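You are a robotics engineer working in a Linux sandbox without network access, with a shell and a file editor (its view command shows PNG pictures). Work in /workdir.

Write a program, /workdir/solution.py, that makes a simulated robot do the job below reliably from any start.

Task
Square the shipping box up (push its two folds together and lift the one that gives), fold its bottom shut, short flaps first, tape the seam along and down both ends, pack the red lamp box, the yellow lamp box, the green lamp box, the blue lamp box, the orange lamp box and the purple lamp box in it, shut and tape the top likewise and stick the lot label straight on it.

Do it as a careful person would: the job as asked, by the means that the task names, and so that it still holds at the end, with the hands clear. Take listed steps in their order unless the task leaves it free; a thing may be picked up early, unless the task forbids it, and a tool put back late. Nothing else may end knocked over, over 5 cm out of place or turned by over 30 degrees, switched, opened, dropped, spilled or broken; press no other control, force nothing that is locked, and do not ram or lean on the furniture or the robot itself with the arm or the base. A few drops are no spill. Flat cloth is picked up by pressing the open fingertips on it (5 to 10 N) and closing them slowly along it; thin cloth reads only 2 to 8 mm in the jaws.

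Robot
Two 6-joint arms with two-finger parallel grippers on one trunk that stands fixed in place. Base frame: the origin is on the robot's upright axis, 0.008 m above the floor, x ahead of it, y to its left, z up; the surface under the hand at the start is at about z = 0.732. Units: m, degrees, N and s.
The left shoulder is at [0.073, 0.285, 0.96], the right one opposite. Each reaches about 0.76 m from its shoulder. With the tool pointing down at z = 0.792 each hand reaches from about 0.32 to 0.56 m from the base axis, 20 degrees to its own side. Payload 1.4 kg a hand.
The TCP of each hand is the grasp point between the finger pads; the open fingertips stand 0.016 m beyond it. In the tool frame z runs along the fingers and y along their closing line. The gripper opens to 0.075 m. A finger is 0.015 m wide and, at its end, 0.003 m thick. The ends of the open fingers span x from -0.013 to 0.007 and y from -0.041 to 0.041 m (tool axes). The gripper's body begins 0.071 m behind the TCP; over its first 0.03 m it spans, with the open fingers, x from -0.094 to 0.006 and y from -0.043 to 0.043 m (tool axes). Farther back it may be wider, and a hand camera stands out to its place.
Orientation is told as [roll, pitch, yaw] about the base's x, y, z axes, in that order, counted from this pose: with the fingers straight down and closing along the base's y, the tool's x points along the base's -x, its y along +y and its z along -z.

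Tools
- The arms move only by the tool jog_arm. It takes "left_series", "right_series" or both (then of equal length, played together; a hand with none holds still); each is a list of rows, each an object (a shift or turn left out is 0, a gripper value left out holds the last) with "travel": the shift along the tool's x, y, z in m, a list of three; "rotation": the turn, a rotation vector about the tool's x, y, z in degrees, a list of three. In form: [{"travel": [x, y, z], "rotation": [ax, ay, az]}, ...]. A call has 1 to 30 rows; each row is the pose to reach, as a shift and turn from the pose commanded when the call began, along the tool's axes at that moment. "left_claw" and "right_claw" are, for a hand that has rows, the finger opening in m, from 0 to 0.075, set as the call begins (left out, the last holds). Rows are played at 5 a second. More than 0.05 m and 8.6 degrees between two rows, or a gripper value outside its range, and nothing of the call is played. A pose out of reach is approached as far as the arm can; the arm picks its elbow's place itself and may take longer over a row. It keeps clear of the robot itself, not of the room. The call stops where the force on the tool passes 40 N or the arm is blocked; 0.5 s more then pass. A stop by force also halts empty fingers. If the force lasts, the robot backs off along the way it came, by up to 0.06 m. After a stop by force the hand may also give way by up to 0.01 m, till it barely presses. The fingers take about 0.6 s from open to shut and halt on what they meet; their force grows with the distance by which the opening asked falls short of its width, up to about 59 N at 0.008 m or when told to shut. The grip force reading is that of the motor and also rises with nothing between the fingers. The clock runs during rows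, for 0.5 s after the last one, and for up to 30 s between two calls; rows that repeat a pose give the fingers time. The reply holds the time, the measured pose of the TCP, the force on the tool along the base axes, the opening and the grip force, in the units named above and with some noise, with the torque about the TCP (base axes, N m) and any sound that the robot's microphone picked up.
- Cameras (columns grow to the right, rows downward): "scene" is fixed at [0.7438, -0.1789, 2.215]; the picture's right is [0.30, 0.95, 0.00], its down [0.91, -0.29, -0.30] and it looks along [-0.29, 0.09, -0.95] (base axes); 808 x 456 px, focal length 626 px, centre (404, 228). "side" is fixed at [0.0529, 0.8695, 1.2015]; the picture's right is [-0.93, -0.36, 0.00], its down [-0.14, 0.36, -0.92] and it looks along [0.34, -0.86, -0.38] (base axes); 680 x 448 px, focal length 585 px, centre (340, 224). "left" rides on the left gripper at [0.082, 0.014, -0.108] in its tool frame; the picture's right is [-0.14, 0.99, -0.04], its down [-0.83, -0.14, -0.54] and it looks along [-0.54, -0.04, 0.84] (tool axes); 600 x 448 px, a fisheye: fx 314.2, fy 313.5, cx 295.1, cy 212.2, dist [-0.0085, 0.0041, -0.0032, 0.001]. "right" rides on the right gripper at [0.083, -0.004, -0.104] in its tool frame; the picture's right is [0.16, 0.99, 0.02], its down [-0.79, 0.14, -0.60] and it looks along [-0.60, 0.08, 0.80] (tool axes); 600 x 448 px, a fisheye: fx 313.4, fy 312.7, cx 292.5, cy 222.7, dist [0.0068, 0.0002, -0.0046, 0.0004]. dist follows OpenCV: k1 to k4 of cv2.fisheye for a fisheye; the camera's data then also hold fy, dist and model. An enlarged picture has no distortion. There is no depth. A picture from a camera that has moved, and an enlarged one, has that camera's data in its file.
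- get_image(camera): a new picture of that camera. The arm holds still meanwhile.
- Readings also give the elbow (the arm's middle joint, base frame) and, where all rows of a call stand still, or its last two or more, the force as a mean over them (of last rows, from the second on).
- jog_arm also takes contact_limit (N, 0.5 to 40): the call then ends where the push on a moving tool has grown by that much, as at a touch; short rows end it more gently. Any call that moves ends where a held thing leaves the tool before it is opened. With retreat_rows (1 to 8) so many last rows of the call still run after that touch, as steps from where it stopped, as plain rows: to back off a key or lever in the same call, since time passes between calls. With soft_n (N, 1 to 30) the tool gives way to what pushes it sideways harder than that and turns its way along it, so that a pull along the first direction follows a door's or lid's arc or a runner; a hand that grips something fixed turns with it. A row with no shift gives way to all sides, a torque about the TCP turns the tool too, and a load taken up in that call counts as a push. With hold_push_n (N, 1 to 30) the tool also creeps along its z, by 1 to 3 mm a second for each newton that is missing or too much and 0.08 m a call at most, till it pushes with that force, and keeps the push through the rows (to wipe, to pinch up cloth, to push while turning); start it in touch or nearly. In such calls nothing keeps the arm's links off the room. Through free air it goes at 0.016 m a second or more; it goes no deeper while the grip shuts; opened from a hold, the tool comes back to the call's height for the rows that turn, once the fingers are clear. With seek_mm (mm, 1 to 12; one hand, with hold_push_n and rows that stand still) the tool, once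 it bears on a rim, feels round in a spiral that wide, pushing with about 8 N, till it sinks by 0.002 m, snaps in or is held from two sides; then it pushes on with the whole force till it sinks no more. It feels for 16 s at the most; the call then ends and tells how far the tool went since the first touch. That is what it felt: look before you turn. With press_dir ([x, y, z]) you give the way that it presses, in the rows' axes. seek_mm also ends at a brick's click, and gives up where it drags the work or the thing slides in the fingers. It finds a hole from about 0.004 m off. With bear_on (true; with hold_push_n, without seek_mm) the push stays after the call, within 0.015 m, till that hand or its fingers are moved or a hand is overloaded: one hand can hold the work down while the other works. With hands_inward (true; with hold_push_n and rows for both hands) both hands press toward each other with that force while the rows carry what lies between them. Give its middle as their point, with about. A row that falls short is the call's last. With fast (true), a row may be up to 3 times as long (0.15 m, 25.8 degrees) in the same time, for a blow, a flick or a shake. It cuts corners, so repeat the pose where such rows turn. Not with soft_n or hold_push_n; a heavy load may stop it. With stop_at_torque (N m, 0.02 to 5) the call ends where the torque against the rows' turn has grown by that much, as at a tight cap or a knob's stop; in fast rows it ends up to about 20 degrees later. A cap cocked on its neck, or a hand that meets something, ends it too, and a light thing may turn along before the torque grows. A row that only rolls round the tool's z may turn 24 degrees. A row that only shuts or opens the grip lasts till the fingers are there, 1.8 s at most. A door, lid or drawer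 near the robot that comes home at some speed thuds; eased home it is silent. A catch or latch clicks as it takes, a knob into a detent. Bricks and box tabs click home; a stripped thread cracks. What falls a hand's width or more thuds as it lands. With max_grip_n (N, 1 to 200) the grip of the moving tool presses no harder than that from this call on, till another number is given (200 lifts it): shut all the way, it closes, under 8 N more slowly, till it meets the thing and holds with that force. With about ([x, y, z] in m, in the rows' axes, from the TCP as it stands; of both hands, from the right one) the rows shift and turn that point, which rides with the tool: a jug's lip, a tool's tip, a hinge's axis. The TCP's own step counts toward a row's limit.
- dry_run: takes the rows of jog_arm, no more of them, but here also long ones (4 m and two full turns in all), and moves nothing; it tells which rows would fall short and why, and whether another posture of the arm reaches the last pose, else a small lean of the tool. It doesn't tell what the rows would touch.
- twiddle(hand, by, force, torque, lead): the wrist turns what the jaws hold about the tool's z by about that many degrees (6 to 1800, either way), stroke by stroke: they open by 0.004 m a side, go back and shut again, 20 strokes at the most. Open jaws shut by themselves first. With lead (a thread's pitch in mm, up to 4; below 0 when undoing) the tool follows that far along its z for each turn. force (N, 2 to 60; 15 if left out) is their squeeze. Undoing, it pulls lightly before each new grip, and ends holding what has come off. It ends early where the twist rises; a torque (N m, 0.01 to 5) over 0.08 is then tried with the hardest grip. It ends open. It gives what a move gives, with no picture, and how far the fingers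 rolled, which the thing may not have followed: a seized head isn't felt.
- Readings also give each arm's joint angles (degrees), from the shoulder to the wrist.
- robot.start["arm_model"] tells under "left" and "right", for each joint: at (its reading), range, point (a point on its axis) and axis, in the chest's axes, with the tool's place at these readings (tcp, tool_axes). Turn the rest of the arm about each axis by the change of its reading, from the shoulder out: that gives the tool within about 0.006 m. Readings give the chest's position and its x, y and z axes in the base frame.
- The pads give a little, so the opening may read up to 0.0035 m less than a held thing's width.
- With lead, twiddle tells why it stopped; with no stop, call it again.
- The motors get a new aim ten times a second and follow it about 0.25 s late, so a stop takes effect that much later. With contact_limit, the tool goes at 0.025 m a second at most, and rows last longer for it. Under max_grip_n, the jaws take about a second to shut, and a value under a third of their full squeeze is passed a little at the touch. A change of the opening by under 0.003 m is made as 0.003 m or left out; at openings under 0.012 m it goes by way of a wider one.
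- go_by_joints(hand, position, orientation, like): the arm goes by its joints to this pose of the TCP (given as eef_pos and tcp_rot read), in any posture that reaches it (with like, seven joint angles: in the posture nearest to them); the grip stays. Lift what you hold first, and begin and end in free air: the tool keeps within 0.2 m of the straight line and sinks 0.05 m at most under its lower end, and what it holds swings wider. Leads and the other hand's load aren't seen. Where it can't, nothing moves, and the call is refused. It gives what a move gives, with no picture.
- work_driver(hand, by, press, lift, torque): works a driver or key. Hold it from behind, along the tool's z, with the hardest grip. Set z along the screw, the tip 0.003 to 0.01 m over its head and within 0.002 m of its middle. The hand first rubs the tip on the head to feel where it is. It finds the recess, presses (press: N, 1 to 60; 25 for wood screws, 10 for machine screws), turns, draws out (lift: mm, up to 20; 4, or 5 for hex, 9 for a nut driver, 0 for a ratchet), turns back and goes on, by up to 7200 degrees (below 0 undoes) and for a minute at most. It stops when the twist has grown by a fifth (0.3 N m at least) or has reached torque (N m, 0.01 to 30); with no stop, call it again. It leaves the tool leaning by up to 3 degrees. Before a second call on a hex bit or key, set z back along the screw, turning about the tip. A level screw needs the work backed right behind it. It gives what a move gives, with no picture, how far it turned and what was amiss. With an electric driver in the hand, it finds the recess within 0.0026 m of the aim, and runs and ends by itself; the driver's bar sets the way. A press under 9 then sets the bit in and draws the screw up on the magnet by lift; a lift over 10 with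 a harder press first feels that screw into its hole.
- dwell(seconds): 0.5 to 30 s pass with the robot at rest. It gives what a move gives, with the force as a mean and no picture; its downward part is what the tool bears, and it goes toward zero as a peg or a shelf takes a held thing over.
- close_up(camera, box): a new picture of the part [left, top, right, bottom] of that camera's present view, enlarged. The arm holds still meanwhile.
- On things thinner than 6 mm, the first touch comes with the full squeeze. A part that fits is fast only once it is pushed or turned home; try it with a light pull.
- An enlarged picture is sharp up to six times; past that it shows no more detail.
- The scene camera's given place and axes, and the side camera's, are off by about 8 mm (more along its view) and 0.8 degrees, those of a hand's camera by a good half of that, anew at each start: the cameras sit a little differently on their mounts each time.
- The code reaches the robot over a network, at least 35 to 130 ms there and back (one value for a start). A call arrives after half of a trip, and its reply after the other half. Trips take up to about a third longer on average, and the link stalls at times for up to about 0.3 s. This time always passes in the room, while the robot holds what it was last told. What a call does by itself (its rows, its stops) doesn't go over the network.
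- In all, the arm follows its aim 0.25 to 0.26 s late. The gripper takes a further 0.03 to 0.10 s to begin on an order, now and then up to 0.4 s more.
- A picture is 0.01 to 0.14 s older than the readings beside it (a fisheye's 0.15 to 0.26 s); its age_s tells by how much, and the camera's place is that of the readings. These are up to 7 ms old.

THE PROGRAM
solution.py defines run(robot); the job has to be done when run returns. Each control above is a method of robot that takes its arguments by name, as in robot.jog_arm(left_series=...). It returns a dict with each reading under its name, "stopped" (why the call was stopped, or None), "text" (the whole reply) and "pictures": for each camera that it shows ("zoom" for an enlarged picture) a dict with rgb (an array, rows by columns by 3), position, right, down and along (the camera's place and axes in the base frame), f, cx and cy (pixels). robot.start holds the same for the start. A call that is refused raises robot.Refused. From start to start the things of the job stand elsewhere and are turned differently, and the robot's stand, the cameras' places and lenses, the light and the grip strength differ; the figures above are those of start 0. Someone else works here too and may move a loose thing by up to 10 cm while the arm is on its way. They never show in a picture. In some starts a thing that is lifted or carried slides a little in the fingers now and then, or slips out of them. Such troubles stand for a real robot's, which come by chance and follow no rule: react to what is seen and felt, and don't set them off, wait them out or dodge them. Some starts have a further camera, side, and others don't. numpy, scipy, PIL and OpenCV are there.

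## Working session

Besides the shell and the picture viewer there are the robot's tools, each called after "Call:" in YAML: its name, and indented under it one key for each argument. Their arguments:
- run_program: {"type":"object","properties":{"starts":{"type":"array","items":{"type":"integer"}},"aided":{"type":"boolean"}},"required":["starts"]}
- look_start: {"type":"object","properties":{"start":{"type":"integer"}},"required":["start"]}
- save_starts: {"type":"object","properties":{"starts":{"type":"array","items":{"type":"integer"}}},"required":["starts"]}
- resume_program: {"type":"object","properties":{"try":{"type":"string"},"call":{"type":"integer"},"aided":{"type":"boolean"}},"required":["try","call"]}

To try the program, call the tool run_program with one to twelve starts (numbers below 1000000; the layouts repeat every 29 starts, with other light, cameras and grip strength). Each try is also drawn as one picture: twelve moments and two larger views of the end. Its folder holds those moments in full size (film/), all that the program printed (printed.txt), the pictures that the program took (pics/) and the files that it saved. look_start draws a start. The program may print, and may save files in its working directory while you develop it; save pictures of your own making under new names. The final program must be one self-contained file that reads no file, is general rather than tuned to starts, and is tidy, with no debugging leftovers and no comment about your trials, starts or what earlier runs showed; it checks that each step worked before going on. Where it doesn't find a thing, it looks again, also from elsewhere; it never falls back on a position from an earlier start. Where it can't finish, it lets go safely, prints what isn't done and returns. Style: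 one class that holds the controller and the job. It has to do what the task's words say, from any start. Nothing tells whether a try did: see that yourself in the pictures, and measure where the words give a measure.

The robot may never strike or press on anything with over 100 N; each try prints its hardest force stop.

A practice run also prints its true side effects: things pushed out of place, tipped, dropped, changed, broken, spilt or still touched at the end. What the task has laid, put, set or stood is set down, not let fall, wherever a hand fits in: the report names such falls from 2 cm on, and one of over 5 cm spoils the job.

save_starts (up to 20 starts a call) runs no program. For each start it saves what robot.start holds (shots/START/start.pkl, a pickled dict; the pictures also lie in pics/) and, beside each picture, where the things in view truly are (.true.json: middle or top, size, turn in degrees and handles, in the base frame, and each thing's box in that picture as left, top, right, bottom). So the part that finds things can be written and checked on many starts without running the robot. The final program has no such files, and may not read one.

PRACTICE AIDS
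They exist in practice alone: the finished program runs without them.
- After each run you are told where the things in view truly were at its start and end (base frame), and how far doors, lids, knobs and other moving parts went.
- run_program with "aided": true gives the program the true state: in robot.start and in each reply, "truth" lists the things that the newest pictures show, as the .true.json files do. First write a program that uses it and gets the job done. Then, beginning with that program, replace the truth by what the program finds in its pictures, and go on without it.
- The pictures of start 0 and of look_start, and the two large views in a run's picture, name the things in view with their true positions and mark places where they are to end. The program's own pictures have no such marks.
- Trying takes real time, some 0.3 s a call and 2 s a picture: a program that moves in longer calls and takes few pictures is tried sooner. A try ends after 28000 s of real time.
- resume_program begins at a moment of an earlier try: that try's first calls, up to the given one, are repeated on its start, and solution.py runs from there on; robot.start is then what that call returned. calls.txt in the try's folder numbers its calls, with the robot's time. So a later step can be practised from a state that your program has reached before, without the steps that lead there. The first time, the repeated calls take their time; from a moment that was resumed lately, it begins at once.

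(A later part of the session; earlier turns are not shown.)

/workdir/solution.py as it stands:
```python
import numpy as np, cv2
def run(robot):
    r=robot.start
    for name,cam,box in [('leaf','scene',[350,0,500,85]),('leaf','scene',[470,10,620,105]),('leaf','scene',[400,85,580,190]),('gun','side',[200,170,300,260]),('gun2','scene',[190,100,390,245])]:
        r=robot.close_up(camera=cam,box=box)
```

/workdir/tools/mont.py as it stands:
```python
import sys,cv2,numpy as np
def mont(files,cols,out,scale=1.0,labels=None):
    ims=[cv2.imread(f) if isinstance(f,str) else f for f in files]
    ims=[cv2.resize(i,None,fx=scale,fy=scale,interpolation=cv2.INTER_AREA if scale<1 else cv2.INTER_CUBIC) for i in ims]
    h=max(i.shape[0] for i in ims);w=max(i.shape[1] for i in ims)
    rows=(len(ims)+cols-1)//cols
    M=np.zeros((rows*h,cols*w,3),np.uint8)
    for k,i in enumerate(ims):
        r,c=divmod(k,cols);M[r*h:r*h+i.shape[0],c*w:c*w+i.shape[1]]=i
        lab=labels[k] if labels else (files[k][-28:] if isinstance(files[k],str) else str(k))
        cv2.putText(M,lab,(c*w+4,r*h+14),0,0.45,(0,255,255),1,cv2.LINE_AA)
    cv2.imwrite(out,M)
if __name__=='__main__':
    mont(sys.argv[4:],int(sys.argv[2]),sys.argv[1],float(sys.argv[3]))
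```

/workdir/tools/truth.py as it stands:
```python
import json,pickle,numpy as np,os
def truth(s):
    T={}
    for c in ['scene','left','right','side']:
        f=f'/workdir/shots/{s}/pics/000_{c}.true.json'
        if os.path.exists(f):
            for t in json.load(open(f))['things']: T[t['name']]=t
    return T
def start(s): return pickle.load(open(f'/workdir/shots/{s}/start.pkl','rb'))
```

View /workdir/view/a.png

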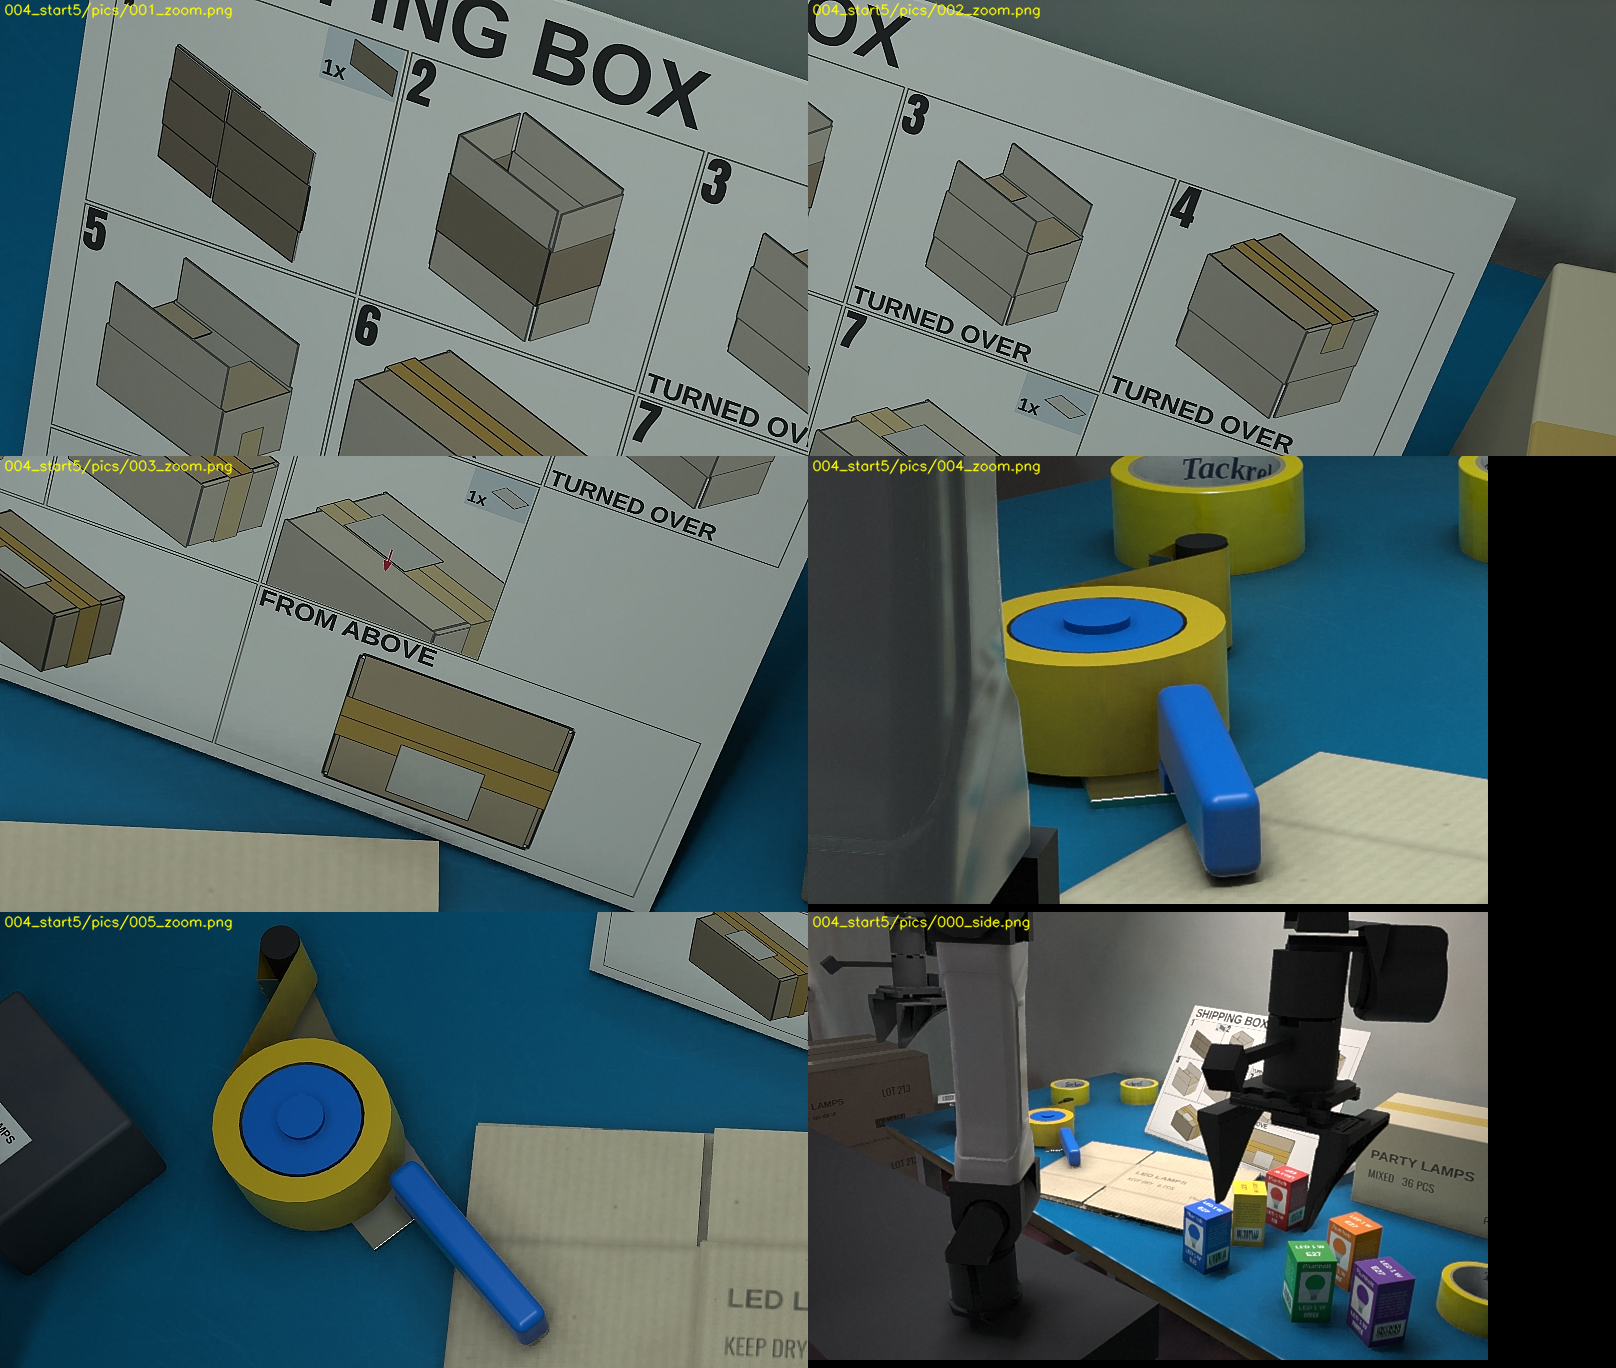

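```bash
cd /workdir && cat > tools/cam.py <<'E'
import numpy as np, cv2, json
def load(png):
    p=json.load(open(png[:-4]+'.json'))
    p={k:(np.array(v) if isinstance(v,list) else v) for k,v in p.items()}
    p['rgb']=cv2.imread(png)[:,:,::-1].copy()
    return p
def project(p,X):
    X=np.asarray(X,float); d=X-p['position']
    x,y,z=d@p['right'],d@p['down'],d@p['along']
    if p.get('model')=='fisheye':
        r=np.hypot(x,y)+1e-12; th=np.arctan2(r,z); k=p['dist']
        td=th*(1+k[0]*th**2+k[1]*th**4+k[2]*th**6+k[3]*th**8)
        return np.stack([p['cx']+p['f']*td*x/r,p['cy']+p['fy']*td*y/r],-1)
    return np.stack([p['cx']+p['f']*x/z,p['cy']+p['f']*y/z],-1)
def ray(p,uv):
    uv=np.asarray(uv,float)
    a=(uv[...,0]-p['cx'])/p['f']; b=(uv[...,1]-p['cy'])/p.get('fy',p['f'])
    if p.get('model')=='fisheye':
        td=np.hypot(a,b)+1e-12; th=td.copy(); k=p['dist']
        for _ in range(8): th=td/(1+k[0]*th**2+k[1]*th**4+k[2]*th**6+k[3]*th**8)
        a,b,c=a/td*np.sin(th),b/td*np.sin(th),np.cos(th)
    else: c=np.ones_like(a)
    d=a[...,None]*p['right']+b[...,None]*p['down']+c[...,None]*p['along']
    return d/np.linalg.norm(d,axis=-1,keepdims=True)
def onz(p,uv,z):
    d=ray(p,uv); return p['position']+d*((z-p['position'][2])/d[...,2])[...,None]
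def topview(p,z,x0=0.15,x1=0.95,y0=-0.75,y1=0.8,res=0.003):
    xs=np.arange(x1,x0,-res); ys=np.arange(y1,y0,-res)
    G=np.stack(list(np.meshgrid(xs,ys,indexing='ij'))+[np.full((len(xs),len(ys)),z)],-1)
    uv=project(p,G).astype(np.float32)
    return cv2.remap(p['rgb'],uv[...,0],uv[...,1],cv2.INTER_LINEAR)
E
python3 - <<'E'
import sys; sys.path.insert(0,'/workdir/tools')
from truth import *; from cam import *; from mont import mont
ims=[]
for s in range(29):
    S=start(s);T=truth(s); res=0.004
    im=topview(S['pictures']['scene'],T['red lamp box']['foot_top_z'][0],res=res)[:,:,::-1].copy()
    for x in [0.3,0.5,0.7]:
        for y in np.arange(-0.6,0.7,0.2): cv2.circle(im,(int((0.8-y)/res),int((0.95-x)/res)),2 if abs(y)<0.01 else 1,(0,0,255),-1)
    ims.append(im)
mont(ims,5,'/workdir/view/a.png')
E
```

```text
(no output)
```

View /workdir/view/a.png

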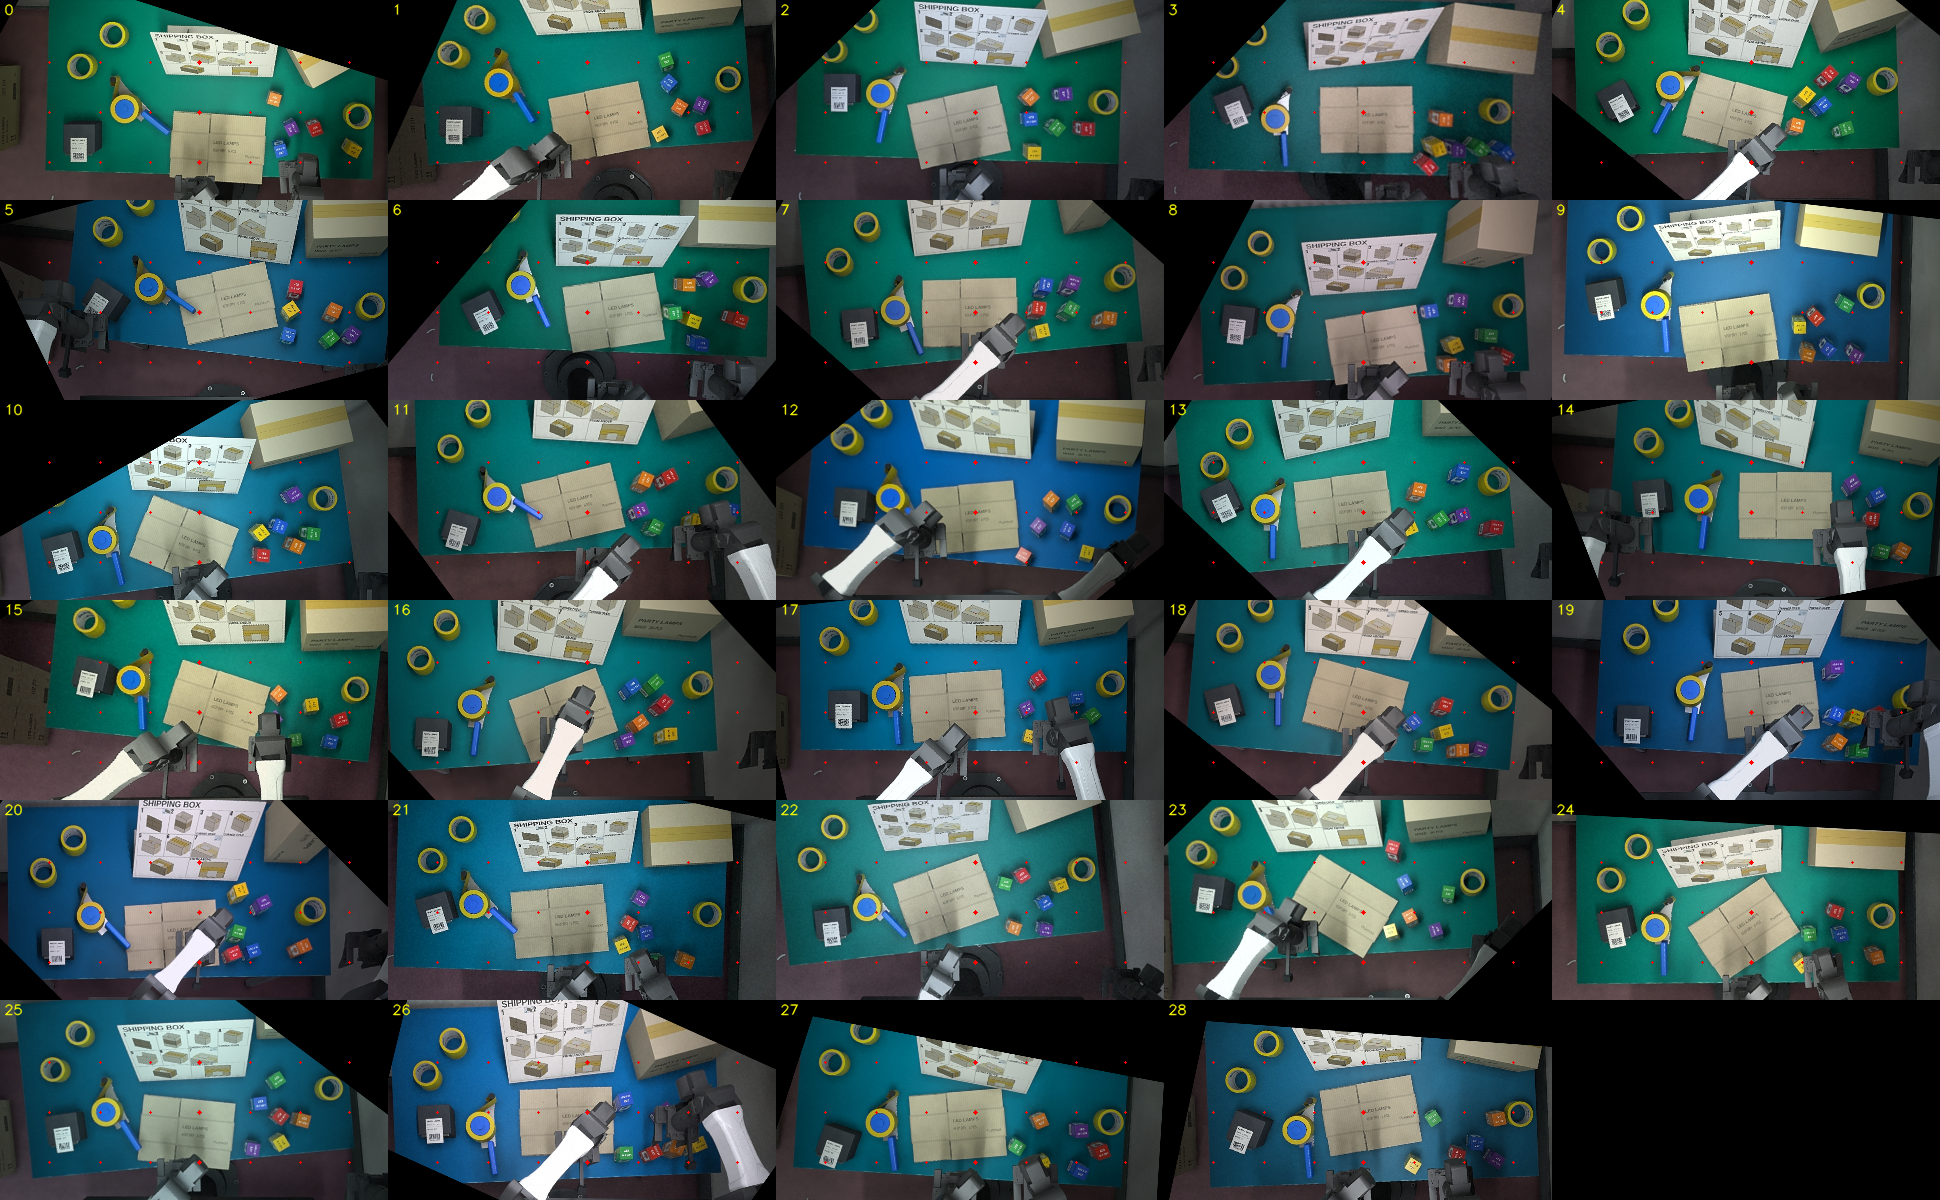

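```bash
cd /workdir && mkdir -p exp && cat > exp/lib0.py <<'E'
import numpy as np, cv2, pickle, time
from scipy.spatial.transform import Rotation as Rot
np.set_printoptions(precision=4,suppress=True,linewidth=170)
DOWN=np.diag([-1.,1,-1])
def rv(v,deg=True): return Rot.from_rotvec(np.asarray(v,float),degrees=deg).as_matrix()
def tov(R): return Rot.from_matrix(R).as_rotvec(degrees=True)
def rpy(r,p,y): return Rot.from_euler('xyz',[r,p,y],degrees=True).as_matrix()@DOWN
def torpy(R): return Rot.from_matrix(R@DOWN).as_euler('xyz',degrees=True)
def unit(v): v=np.asarray(v,float); return v/np.linalg.norm(v)
def V(*a): return np.array(a,float)
def frame(z,y):
    z=unit(z); y=np.asarray(y,float); y=unit(y-z*(y@z)); return np.stack([np.cross(y,z),y,z],1)
def sang(a,b,n): return np.degrees(np.arctan2(np.cross(a,b)@n,a@b-(a@n)*(b@n)))
class Arm:
    def __init__(s,m,chest=(0,0,0.96)):
        I=[0,1,3,4,5,6]; c=np.array(chest)
        s.q0=np.array(m['at'])[I]; s.rng=np.array(m['range'])[I]
        s.P=np.array(m['point'])[I]+c; s.A=np.array([unit(m['axis'][i]) for i in I])
        s.p0=np.array(m['tcp'])+c
        s.R0=Rot.from_matrix(np.array(m['tool_axes']).T).as_matrix()
        s.W0=s.P[5]+s.A[5]*((s.P[4]-s.P[5])@s.A[5])
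        s.w=s.R0.T@(s.W0-s.p0)
        n=s.A[1]; f=lambda v:v-n*(v@n)
        s.l1=np.linalg.norm(f(s.P[2]-s.P[1])); s.l2=np.linalg.norm(f(s.P[3]-s.P[2])); s.l3=np.linalg.norm(f(s.W0-s.P[3]))
        s.e0=np.cross(n,[0,0,1]); s.l0=(s.P[1]-s.P[0])@s.e0
        s.sign=np.array([s.A[0][2],1,1,1,np.sign(s.A[4]@np.cross(n,s.W0-s.P[3])),np.sign(s.A[5]@s.R0[:,2])])
        s.g0=s.geo(s.p0,s.R0)[0]
    def fk(s,q,pts=False):
        R=np.eye(3);t=np.zeros(3);out=[];ax=[]
        for P,A,d in zip(s.P,s.A,np.asarray(q)-s.q0):
            out.append(R@P+t); ax.append(R@A)
            r=rv(A*d); t=R@(P-r@P)+t; R=R@r
        if pts: return R@s.p0+t,R@s.R0,np.array(out),np.array(ax)
        return R@s.p0+t,R@s.R0
    def geo(s,p,R):
        W=p+R@s.w; d=W-s.P[0]; az=np.arctan2(d[1],d[0]); e=V(np.cos(az),np.sin(az),0); n=V(-e[1],e[0],0)
        z=R[:,2]; u=unit(z-n*(z@n)); a5=np.cross(n,u)
        K=W-s.l3*u; r=(K-s.P[0])@e-s.l0; h=K[2]-s.P[1][2]; D=np.hypot(r,h)
        slack=s.l1+s.l2-D; D=min(D,s.l1+s.l2-1e-6); D=max(D,0.02)
        b=np.arccos(np.clip((s.l1**2+D*D-s.l2**2)/(2*s.l1*D),-1,1)); c=np.arccos(np.clip((s.l2**2+D*D-s.l1**2)/(2*s.l2*D),-1,1))
        el=np.arctan2(h,r); p1=-(el+b); p2=-(el-c); p3=np.arctan2(-u[2],u@e)
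        return np.r_[np.degrees([az,p1,p2-p1,p3-p2]),sang(u,z,a5),sang(a5,R[:,0],z)],slack
    def ik(s,p,R):
        g,slack=s.geo(np.asarray(p,float),R)
        mid=s.rng.mean(1); q=(s.q0+s.sign*(g-s.g0)-mid+180)%360-180+mid
        return q,min((q-s.rng[:,0]).min(),(s.rng[:,1]-q).min(),slack*1000)
class Bot:
    def __init__(s,robot,model=None):
        s.robot=robot; s.r=robot.start; s.n=0
        s.model=s.r.get('arm_model') or model
        s.arm={h:Arm(s.model[h]) for h in('left','right')}
        s.cmd={h:s.pose(h) for h in s.arm}; s.log=[]
    def pose(s,h): return np.array(s.r[h+'_eef_pos']),rpy(*s.r[h+'_tcp_rot'])
    def q(s,h): return np.array(s.r[h+'_joint angles'])[[0,1,3,4,5,6]]
    def call(s,name,**k):
        r=getattr(s.robot,name)(**k); s.n+=1
        if 'left_eef_pos' in r: s.r=r
        if 'truth' in r: s.truth={t['name']:t for t in r['truth']}
        s.log.append((name,k,{a:b for a,b in r.items() if a!='pictures'},dict(s.cmd)))
        return r
    def show(s,tag='',hands=('left','right')):
        for h in hands:
            p,R=s.pose(h);c,C=s.cmd[h]
            print(f'[{s.n}] {tag} {h[0]} p',p,'err mm',np.round((p-c)*1000,1),'deg',np.round(tov(R@C.T),1),'F',s.r[h+'_ft_force'],'w',s.r[h+'_gripper_width'],s.r['stopped'] or '')
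    def pic(s,cam): return s.call('get_image',camera=cam)['pictures'][cam]
    def zoom(s,cam,X,size,info=None):
        p=info or s.robot.start['pictures'][cam]; d=np.asarray(X)-p['position']; z=d@p['along']
        u=p['cx']+p['f']*(d@p['right'])/z; v=p['cy']+p['f']*(d@p['down'])/z; a=p['f']*size/z/2
        W,H=2*p['cx'],2*p['cy']; a=min(a,H/2); b=a*W/H; u=np.clip(u,b,W-b); v=np.clip(v,a,H-a)
        return s.call('close_up',camera=cam,box=[int(u-b),int(v-a),int(u+b),int(v+a)])['pictures']['zoom']
    def move(s,step=0.03,turn=7,claw={},opt={},**ways):
        """ways: hand -> list of (p,R) way poses (equal counts)"""
        ways={h:([w] if isinstance(w,tuple) else list(w)) for h,w in ways.items()}
        rows={h:[] for h in ways}; last={h:s.cmd[h] for h in ways}
        for k in range(len(next(iter(ways.values())))):
            n=1
            for h in ways:
                p,R=ways[h][k]; n=max(n,np.ceil(np.linalg.norm(p-last[h][0])/step-1e-6),np.ceil(np.linalg.norm(tov(R@last[h][1].T))/turn-1e-6))
            for h in ways:
                p,R=ways[h][k]; p=np.asarray(p,float); a,A=last[h]; w=tov(R@A.T)
                rows[h]+=[(a+(p-a)*t,rv(w*t)@A) for t in np.arange(1,n+1)/n]; last[h]=(p,R)
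        for h in rows:
            m=[s.arm[h].ik(*x) for x in rows[h]]; i=np.argmin([x[1] for x in m])
            if m[i][1]<0: print('!! out of reach',h,i,len(m),m[i][0].round(0),round(m[i][1],1))
        N=len(next(iter(rows.values())))
        for i in range(0,N,30):
            k=dict(opt)
            for h in rows:
                a,A=s.cmd[h]
                k[h+'_series']=[{'travel':(A.T@(p-a)).tolist(),'rotation':tov(A.T@R).tolist()} for p,R in rows[h][i:i+30]]
                if h in claw: k[h+'_claw']=claw[h]
                s.cmd[h]=rows[h][i:i+30][-1]
            r=s.call('jog_arm',**k)
            if r['stopped']:
                print('STOP',r['stopped'])
                for h in rows: s.cmd[h]=s.pose(h)
                break
        return r
    def grip(s,h,w,n=3,**opt): return s.move(claw={h:w},opt=opt,**{h:[s.cmd[h]]*n})
    def goj(s,h,p,R):
        q,m=s.arm[h].ik(p,R)
        if m<0: print('!! goj out of reach',h,q,m)
        s.cmd[h]=(np.asarray(p,float),R)
        return s.call('go_by_joints',hand=h,position=list(map(float,p)),orientation=torpy(R).tolist(),like=np.insert(q,2,0).tolist())
    def save(s): pickle.dump(dict(log=s.log,cmd=s.cmd,model=s.model),open('log.pkl','wb'))
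E
python3 - <<'E'
import sys; sys.path[:0]=['/workdir/tools','/workdir/exp']
from truth import *; from lib0 import *
m=start(0)['arm_model']
for h in ['left','right']:
    a=Arm(m[h]); print(a.l0,a.l1,a.l2,a.l3,a.w,a.sign,a.g0,a.q0-a.sign*a.g0)
    for s in [1,5,9,16]:
        S=start(s); q=np.array(S[h+'_joint angles'])[[0,1,3,4,5,6]]
        p,R=a.fk(q); print(p-S[h+'_eef_pos'],torpy(R)-S[h+'_tcp_rot'],a.ik(p,R)[0]-q, S['chest position'])
E
cat > exp/e1.py <<'E'
def run(robot):
    b=Bot(robot); t0=time.time()
    r=b.move(left=(V(0.35,0.25,0.95),rpy(0,0,0))); b.show(); print(r['text'],r.keys(),r['pictures'].keys(),time.time()-t0)
    for yaw,w in [(21,0.075),(-69,0.075),(-69,0.0)]:
        r=b.move(left=(V(0.35,0.25,0.95),rpy(0,0,yaw)),claw={'left':w}); b.show(hands=['left']); print(time.time()-t0)
        b.zoom('side',V(0.37,0.25,1.05),0.36); print(time.time()-t0)
    b.pic('left')
    for p,R in [(V(0.5,0.3,1.15),rpy(0,-90,21)),(V(0.5,0.3,1.15),rpy(0,-90,21)@rv([0,0,90])),(V(0.5,0.3,1.15),rpy(0,-90,21)@rv([0,0,-90]))]:
        r=b.move(left=(p,R),claw={'left':0.04}); b.show(hands=['left']); print(time.time()-t0,r['clock'])
        b.zoom('side',p-V(0.1,0.03,0),0.26)
    r=b.goj('left',V(0.35,0.25,0.95),rpy(0,0,0)); b.show(); print(r['text'],time.time()-t0)
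    r=b.call('dry_run',left_series=[{'travel':[-0.5,0,0]}]); print(r['text'],r.keys())
    r=b.call('dwell',seconds=1); print(r['text'])
    b.save()
E
cat exp/lib0.py exp/e1.py > solution.py
```

```text
0.020056169087377222 0.2639439422836491 0.25223237700513335 0.07402298502151025 [-0.044  -0.     -0.1663] [-1.  1.  1.  1. -1. -1.] [-48.8136 -63.1895  57.7002  95.8928  -0.1483 -48.6251] [  0.0064  89.9995  13.7898 -13.7828  90.0017   0.0049]
[ 0.0001 -0.0001 -0.0002] [0.0733 0.0731 0.1023] [-0.     -0.0002  0.0005 -0.0003 -0.     -0.    ] [0.0, 0.0001, 0.9601]
[-0.0003 -0.0001  0.0002] [-0.0004 -0.0075  0.0015] [-0.0005 -0.0021  0.0077 -0.0059 -0.0005 -0.0005] [-0.0, 0.0001, 0.9601]
[0.0002 0.     0.0002] [-0.0155 -0.0275  0.0023] [-0.0001 -0.0008  0.0021 -0.0013 -0.     -0.0001] [0.0, -0.0001, 0.96]
[-0.0002  0.0002  0.    ] [0.0309 0.0356 0.0016] [-0.0003 -0.0018  0.006  -0.0044 -0.0002 -0.0003] [-0.0, -0.0002, 0.96]
0.02003247265529855 0.2639544078754152 0.25227233252553716 0.07395183923192548 [-0.044   0.     -0.1663] [1. 1. 1. 1. 1. 1.] [ -6.5818 -84.6463  85.1921  89.2357  -0.2972  -6.9823] [  0.0018  90.0063  13.7479 -13.7557  89.9972   0.0023]
[ 0.0002  0.     -0.0002] [ 0.051  -0.0255  0.0015] [-0.0002  0.0001 -0.0003  0.0004  0.0009 -0.0002] [0.0, 0.0001, 0.9601]
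[ 0.0001 -0.0002  0.0002] [ 0.0126  0.0297 -0.0028] [-0.0005  0.     -0.0005  0.0006  0.001  -0.0005] [-0.0, 0.0001, 0.9601]
[ 0.0001 -0.0001 -0.0001] [-0.0893  0.043   0.1009] [ 0.0002 -0.0003  0.0007 -0.001  -0.0004  0.0002] [0.0, -0.0001, 0.96]
[ 0.0002 -0.0002  0.0001] [-0.0594 -0.0461 -0.0051] [-0.0001 -0.     -0.0001  0.0001  0.0006 -0.0001] [-0.0, -0.0002, 0.96]
```

Call:
run_program:
  starts: [0]
  aided: true

```text
start 0: the program ran to its end; ended at 25 s after 17 calls; force stops 0; side effects: none; picture: runs/005_start0/film.png
truly, at the start (base frame, m): shipping box middle [0.376, 0.024, 0.733], turned -95.0 degrees; red lamp box middle [0.451, -0.425, 0.774], turned 109.0 degrees; shipping box inside top [0.327, 0.028, 0.81], turned -95.0 degrees; yellow lamp box middle [0.371, -0.567, 0.774], turned -118.0 degrees; green lamp box middle [0.291, -0.366, 0.774], turned -100.0 degrees; blue lamp box middle [0.374, -0.293, 0.774], turned -75.0 degrees; orange lamp box middle [0.566, -0.272, 0.774], turned 73.0 degrees; purple lamp box middle [0.455, -0.336, 0.774], turned -155.0 degrees; lot label middle [0.386, 0.468, 0.806], turned -91.0 degrees; shipping box front bottom flap middle [0.283, 0.032, 0.733], turned to 0.0 degrees (shut 90.0, open 0.0); shipping box left bottom flap middle [0.289, 0.066, 0.74], turned to 0.0 degrees (shut 90.0, open 0.0); shipping box back bottom flap middle [0.271, -0.118, 0.742], turned to 0.0 degrees (shut 90.0, open 0.0); shipping box left wall middle [0.379, 0.059, 0.74], turned to 2.0 degrees (shut 90.0, open 0.0); shipping box back wall middle [0.364, -0.125, 0.742], turned to 178.0 degrees (shut 90.0, open 0.0); shipping box right bottom flap middle [0.272, -0.153, 0.736], turned to -0.0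 degrees (shut 90.0, open 0.0); shipping box right wall middle [0.361, -0.16, 0.736], turned to 2.0 degrees (shut 90.0, open 0.0)
truly, at the end (base frame, m): shipping box middle [0.376, 0.024, 0.733], turned -95.0 degrees; red lamp box middle [0.451, -0.425, 0.774], turned 109.0 degrees; shipping box inside top [0.327, 0.028, 0.81], turned -95.0 degrees; yellow lamp box middle [0.371, -0.567, 0.774], turned -118.0 degrees; green lamp box middle [0.291, -0.366, 0.774], turned -100.0 degrees; blue lamp box middle [0.374, -0.293, 0.774], turned -75.0 degrees; orange lamp box middle [0.566, -0.272, 0.774], turned 73.0 degrees; purple lamp box middle [0.455, -0.336, 0.774], turned -155.0 degrees; lot label middle [0.386, 0.468, 0.806], turned -91.0 degrees; blue tape gun middle [0.518, 0.265, 0.76], turned 50.0 degrees; shipping box left bottom flap middle [0.289, 0.066, 0.74], turned to 0.0 degrees (shut 90.0, open 0.0); shipping box left wall middle [0.379, 0.059, 0.74], turned to 2.0 degrees (shut 90.0, open 0.0); label feeder middle [0.424, 0.467, 0.769], turned -91.0 degrees; shipping box right wall middle [0.361, -0.16, 0.736], turned to 2.0 degrees (shut 90.0, open 0.0); shipping box right bottom flap middle [0.272, -0.153, 0.736], turned to -0.0 degrees (shut 90.0, open 0.0); shipping box left top flap middle [0.469, 0.052, 0.74], turned to 0.0 degrees (shut 90.0, open 0.0)
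truly, parts that move: shipping box front bottom flap turns from 90 (shut) to 0 (open) degrees: 0 at the start, 0 to 0 on the way, 0 at the end; shipping box left bottom flap turns from 90 (shut) to 0 (open) degrees: 0 at the start, 0 to 0 on the way, 0 at the end; shipping box back bottom flap turns from 90 (shut) to 0 (open) degrees: 0 at the start, 0 to 0 on the way, 0 at the end; shipping box left wall turns from 90 (shut) to 0 (open) degrees: 2 at the start, 2 to 2 on the way, 2 at the end; shipping box back wall turns from 90 (shut) to 0 (open) degrees: 178 at the start, 178 to 178 on the way, 178 at the end; shipping box right bottom flap turns from 90 (shut) to 0 (open) degrees: -0 at the start, -0 to -0 on the way, -0 at the end; shipping box right wall turns from 90 (shut) to 0 (open) degrees: 2 at the start, 2 to 2 on the way, 2 at the end; shipping box left top flap turns from 90 (shut) to 0 (open) degrees: 0 at the start, 0 to 0 on the way, 0 at the end
51 
4.263999938964844
4.859482288360596
[6]  l p [0.35   0.2504 0.9495] err mm [ 0.   0.4 -0.5] deg [-0.   0.1 -0. ] F [-0.6, -0.1, -0.5] w 0.0 
5.6059794425964355
6.024401426315308
[9]  l p [0.4991 0.3004 1.1515] err mm [-0.9  0.4  1.5] deg [-0.  -0.1 -0.3] F [-1.2, 0.5, 0.5] w 0.04 
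8.908853769302368 12.8
[11]  l p [0.4999 0.3001 1.1521] err mm [-0.1  0.1  2.1] deg [-0.3 -0.2  0.1] F [-1.4, -0.5, 0.8] w 0.04 
11.267278909683228 16.2
[13]  l p [0.4992 0.2995 1.1527] err mm [-0.8 -0.5  2.7] deg [ 0.2 -0.2 -0.1] F [1.3, -0.7, 0.5] w 0.04 
14.806395053863525 22.1
[15]  l p [0.3493 0.2523 0.9503] err mm [-0.7  2.3  0.3] deg [ 0.1 -0.1  0.5] F [-3.5, 0.3, -1.9] w 0.04 
[15]  r p [ 0.312  -0.3333  0.9801] err mm [0.1 0.1 0. ] deg [0. 0. 0.] F [0.1, -0.1, 0.6] w 0.0751 
clock: 23.6
left_eef_pos: [0.3493, 0.2523, 0.9503]
left_tcp_rot: [0.1, -0.1, 0.5]
left_ft_force: [-3.5, 0.3, -1.9]
left_ft_torque: [0.07, -0.05, 0.11]
left_gripper_width: 0.04
left_grasp_force: 0.1
left_joint angles: [8.2, 14.4, 0.0, 95.1, 70.5, 90.1, 8.6]
left_elbow: [0.1449, 0.2879, 1.2161]
right_eef_pos: [0.312, -0.3333, 0.9801]
right_tcp_rot: [0.3, -0.3, 0.4]
right_ft_force: [0.1, -0.1, 0.6]
right_ft_torque: [0.02, -0.04, -0.02]
right_gripper_width: 0.0751
right_grasp_force: 0.0
right_joint angles: [-6.6, 5.4, 0.0, 98.9, 75.5, 89.7, -7.0]
right_elbow: [0.1042, -0.3048, 1.223]
chest position: [0.0001, -0.0001, 0.96]
chest axes: [[1.0, 0.0, 0.0], [0.0, 1.0, 0.0], [0.0, 0.0, 1.0]] 16.272950172424316
left hand would fall short: row 1 (row 1: joint 4 at its end (1 is at the shoulder); short by 0.376 m and 0.0 degrees; no clear posture reaches the last pose from here) dict_keys(['stopped', 'text', 'left hand would fall short', 'truth', 'pictures'])
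clock: 25.3
left_eef_pos: [0.3494, 0.2509, 0.9505]
left_tcp_rot: [0.2, -0.2, 0.2]
left_ft_force: [-1.2, 0.0, 0.7]
left_mean force: [-0.53, 0.39, -0.3]
left_ft_torque: [-0.02, -0.02, -0.03]
left_gripper_width: 0.04
left_grasp_force: 0.1
left_joint angles: [8.4, 14.3, 0.0, 95.1, 70.4, 90.2, 8.7]
left_elbow: [0.144, 0.287, 1.2158]
right_eef_pos: [0.312, -0.3333, 0.9801]
right_tcp_rot: [0.3, -0.3, 0.4]
right_ft_force: [-0.3, 0.0, 0.0]
right_mean force: [-0.11, 0.09, 0.32]
right_ft_torque: [0.02, -0.03, 0.02]
right_gripper_width: 0.0751
right_grasp_force: 0.0
right_joint angles: [-6.6, 5.4, 0.0, 98.9, 75.5, 89.7, -7.0]
right_elbow: [0.1042, -0.3048, 1.223]
chest position: [0.0001, -0.0001, 0.96]
chest axes: [[1.0, 0.0, 0.0], [0.0, 1.0, 0.0], [0.0, 0.0, 1.0]]
```

```bash
cd /workdir && d=$(ls -d runs/* | tail -1); ls $d $d/pics; head -c 4000 $d/printed.txt; python3 tools/mont.py view/a.png 3 1.0 $(ls $d/pics/*zoom*.png)
```

```text
runs/005_start0:
calls.txt
film
film.png
log.pkl
pics
printed.txt
solution.py

runs/005_start0/pics:
000_left.json
000_left.png
000_right.json
000_right.png
000_scene.json
000_scene.png
000_side.json
000_side.png
003_zoom.json
003_zoom.png
006_zoom.json
006_zoom.png
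008_zoom.json
008_zoom.png
009_left.json
009_left.png
012_zoom.json
012_zoom.png
014_zoom.json
014_zoom.png
017_zoom.json
017_zoom.png
[1]  l p [0.3485 0.2518 0.9511] err mm [-1.5  1.8  1.1] deg [0.7 0.  0.1] F [1.9, -0.4, 0.8] w 0.0751 
[1]  r p [ 0.312 -0.333  0.98 ] err mm [ 0.1  0.4 -0.1] deg [-0.  -0.   0.1] F [-0.6, -0.2, -0.1] w 0.0751 
clock: 2.4
left_eef_pos: [0.3485, 0.2518, 0.9511]
left_tcp_rot: [0.7, 0.0, 0.1]
left_ft_force: [1.9, -0.4, 0.8]
left_ft_torque: [0.05, 0.01, 0.04]
left_gripper_width: 0.0751
left_grasp_force: 0.0
left_joint angles: [8.6, 14.4, 0.0, 94.9, 70.8, 90.7, 8.7]
left_elbow: [0.1449, 0.2872, 1.216]
right_eef_pos: [0.312, -0.333, 0.98]
right_tcp_rot: [0.3, -0.3, 0.5]
right_ft_force: [-0.6, -0.2, -0.1]
right_ft_torque: [0.03, -0.01, -0.02]
right_gripper_width: 0.0751
right_grasp_force: 0.0
right_joint angles: [-6.5, 5.4, 0.0, 98.9, 75.5, 89.7, -7.0]
right_elbow: [0.1042, -0.3048, 1.223]
left joints allow a turn about the tool's z of: [130.0, -110.0]
chest position: [0.0001, -0.0001, 0.96]
chest axes: [[1.0, 0.0, 0.0], [0.0, 1.0, 0.0], [0.0, 0.0, 1.0]] dict_keys(['stopped', 'text', 'clock', 'left_eef_pos', 'left_tcp_rot', 'left_ft_force', 'left_ft_torque', 'left_gripper_width', 'left_grasp_force', 'left_joint angles', 'left_elbow', 'right_eef_pos', 'right_tcp_rot', 'right_ft_force', 'right_ft_torque', 'right_gripper_width', 'right_grasp_force', 'right_joint angles', 'right_elbow', "left joints allow a turn about the tool's z of", 'chest position', 'chest axes', 'truth', 'pictures']) dict_keys([]) 1.2765941619873047
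[2]  l p [0.35   0.2497 0.9489] err mm [ 0.  -0.3 -1.1] deg [ 0.3  0.1 -0.3] F [1.7, -0.1, 0.5] w 0.0751 
1.9287304878234863
2.5495855808258057
[4]  l p [0.3498 0.2499 0.9498] err mm [-0.2 -0.1 -0.2] deg [-0.1  0.1  0.2] F [4.0, -1.4, 1.4] w 0.0751 
4.263999938964844
4.859482288360596
[6]  l p [0.35   0.2504 0.9495] err mm [ 0.   0.4 -0.5] deg [-0.   0.1 -0. ] F [-0.6, -0.1, -0.5] w 0.0 
5.6059794425964355
6.024401426315308
[9]  l p [0.4991 0.3004 1.1515] err mm [-0.9  0.4  1.5] deg [-0.  -0.1 -0.3] F [-1.2, 0.5, 0.5] w 0.04 
8.908853769302368 12.8
[11]  l p [0.4999 0.3001 1.1521] err mm [-0.1  0.1  2.1] deg [-0.3 -0.2  0.1] F [-1.4, -0.5, 0.8] w 0.04 
11.267278909683228 16.2
[13]  l p [0.4992 0.2995 1.1527] err mm [-0.8 -0.5  2.7] deg [ 0.2 -0.2 -0.1] F [1.3, -0.7, 0.5] w 0.04 
14.806395053863525 22.1
[15]  l p [0.3493 0.2523 0.9503] err mm [-0.7  2.3  0.3] deg [ 0.1 -0.1  0.5] F [-3.5, 0.3, -1.9] w 0.04 
[15]  r p [ 0.312  -0.3333  0.9801] err mm [0.1 0.1 0. ] deg [0. 0. 0.] F [0.1, -0.1, 0.6] w 0.0751 
clock: 23.6
left_eef_pos: [0.3493, 0.2523, 0.9503]
left_tcp_rot: [0.1, -0.1, 0.5]
left_ft_force: [-3.5, 0.3, -1.9]
left_ft_torque: [0.07, -0.05, 0.11]
left_gripper_width: 0.04
left_grasp_force: 0.1
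left_joint angles: [8.2, 14.4, 0.0, 95.1, 70.5, 90.1, 8.6]
left_elbow: [0.1449, 0.2879, 1.2161]
right_eef_pos: [0.312, -0.3333, 0.9801]
right_tcp_rot: [0.3, -0.3, 0.4]
right_ft_force: [0.1, -0.1, 0.6]
right_ft_torque: [0.02, -0.04, -0.02]
right_gripper_width: 0.0751
right_grasp_force: 0.0
right_joint angles: [-6.6, 5.4, 0.0, 98.9, 75.5, 89.7, -7.0]
right_elbow: [0.1042, -0.3048, 1.223]
chest position: [0.0001, -0.0001, 0.96]
chest axes: [[1.0, 0.0, 0.0], [0.0, 1.0, 0.0], [0.0, 0.0, 1.0]] 16.272950172424316
left hand would fall short: row 1 (row 1: joint 4 at its end (1 is at the shoulder); short by 0.376 m and 0.0 degrees; no clear posture reaches the last pose from here) dict_keys(['stopped', 'text', 'left hand would fall short', 'truth', 'pictures'])
clock: 25.3
left_eef_pos: [0.3494, 0.2509, 0.9505]
left_tcp_rot: [0.2, -0.2, 0.2]
left_ft_force: [-1.2, 0.0, 0.7]
left_mean force: [-0.53, 0.39, -0.3]
left_ft_torque: [-0.02, -0.02, -0.03]
left_gripper_width: 0.04
left_grasp_force: 0.1
left_joint angles: [8.4, 14.3, 0.0, 95.1, 70.4, 90.2, 8.7]
left_elbow: [0.144, 0.287, 1.2158]
right_eef_pos: [0.312, -0.3333, 0.9801]
right_tcp_rot: [0.3, -0.3, 0.4]
right_ft_force: [-0.3, 0.0, 0.0]
right_mean force: [-0.11, 0.09, 0.32]
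right_ft_torque: [0.02, -0.03, 0.02]
right_gripper_width: 0.0751
right_grasp_force: 0.0
right_joint angles: [-6
```

View /workdir/view/a.png

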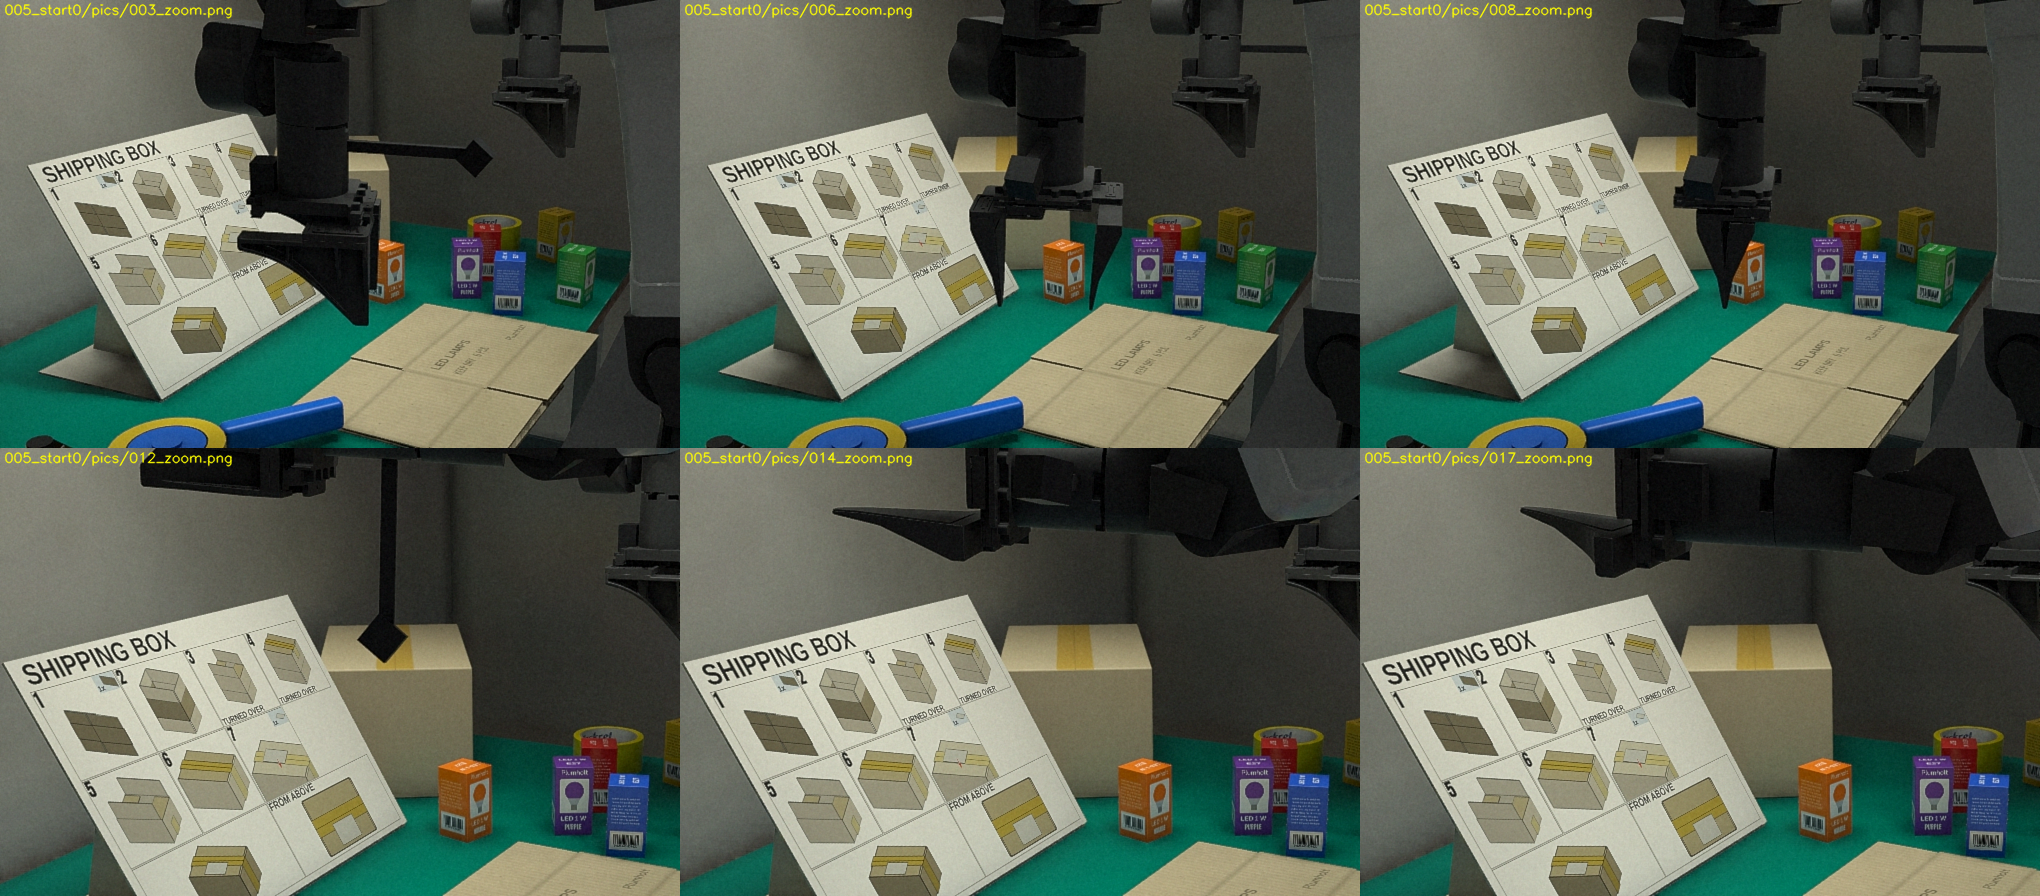

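```bash
cd /workdir && python3 - <<'E'
import sys; sys.path[:0]=['/workdir/tools','/workdir/exp']
from truth import *; from lib0 import *; from cam import *; from mont import mont
ims=[]
for f,yaw,ax,off in [('003',21,0,0.0375),('006',-69,1,0.0),('008',-69,1,0)]:
    p=load(f'/workdir/runs/005_start0/pics/{f}_zoom.png'); R=rpy(0,0,yaw); P=V(.35,.25,.95); res=0.0005
    a=np.arange(-0.14,0.12,res); z=np.arange(-0.24,0.04,res); Z,A=np.meshgrid(z,a,indexing='ij')
    G=P+A[...,None]*R[:,ax]+Z[...,None]*R[:,2]+off*R[:,1-ax]
    uv=project(p,G).astype(np.float32); im=cv2.remap(p['rgb'],uv[...,0],uv[...,1],1)[:,:,::-1]
    im=((im/255.)**0.5*255).astype(np.uint8).copy()
    for x in np.arange(-0.14,0.12,0.02):
        for zz in np.arange(-0.24,0.04,0.02): cv2.circle(im,(int((x+0.14)/res),int((zz+0.24)/res)),3 if abs(x)+abs(zz)<1e-6 else 1,(0,0,255),-1)
    ims.append(im)
mont(ims,3,'/workdir/view/a.png')
for s in range(29): print(s,start(s)['pictures']['side']['position'].round(2),end='; ')
E
```

```text
0 [0.05 0.87 1.2 ]; 1 [0.14 0.9  1.34]; 2 [0.19 0.98 1.19]; 3 [-0.37  1.03  1.35]; 4 [0.27 0.99 1.09]; 5 [-0.23 -0.74  1.22]; 6 [-0.1  -0.82  1.1 ]; 7 [-0.27  1.    1.48]; 8 [-0.06  0.9   1.14]; 9 [0.05 1.   1.18]; 10 [0.11 0.93 1.32]; 11 [0.41 0.96 1.3 ]; 12 [0.34 0.93 1.07]; 13 [0.08 0.97 1.16]; 14 [-0.12 -0.87  1.19]; 15 [0.13 0.8  1.18]; 16 [0.27 1.02 1.35]; 17 [0.03 0.84 1.24]; 18 [-0.08  1.27  1.17]; 19 [ 0.04 -0.86  1.18]; 20 [-0.2   1.2   1.31]; 21 [0.11 0.99 1.19]; 22 [-0.04  1.31  1.21]; 23 [0.14 1.01 1.24]; 24 [-0.13 -0.75  1.3 ]; 25 [0.01 0.92 1.19]; 26 [-0.14  0.9   1.13]; 27 [0.1  0.95 1.16]; 28 [-0.18 -0.85  1.11]; 
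```

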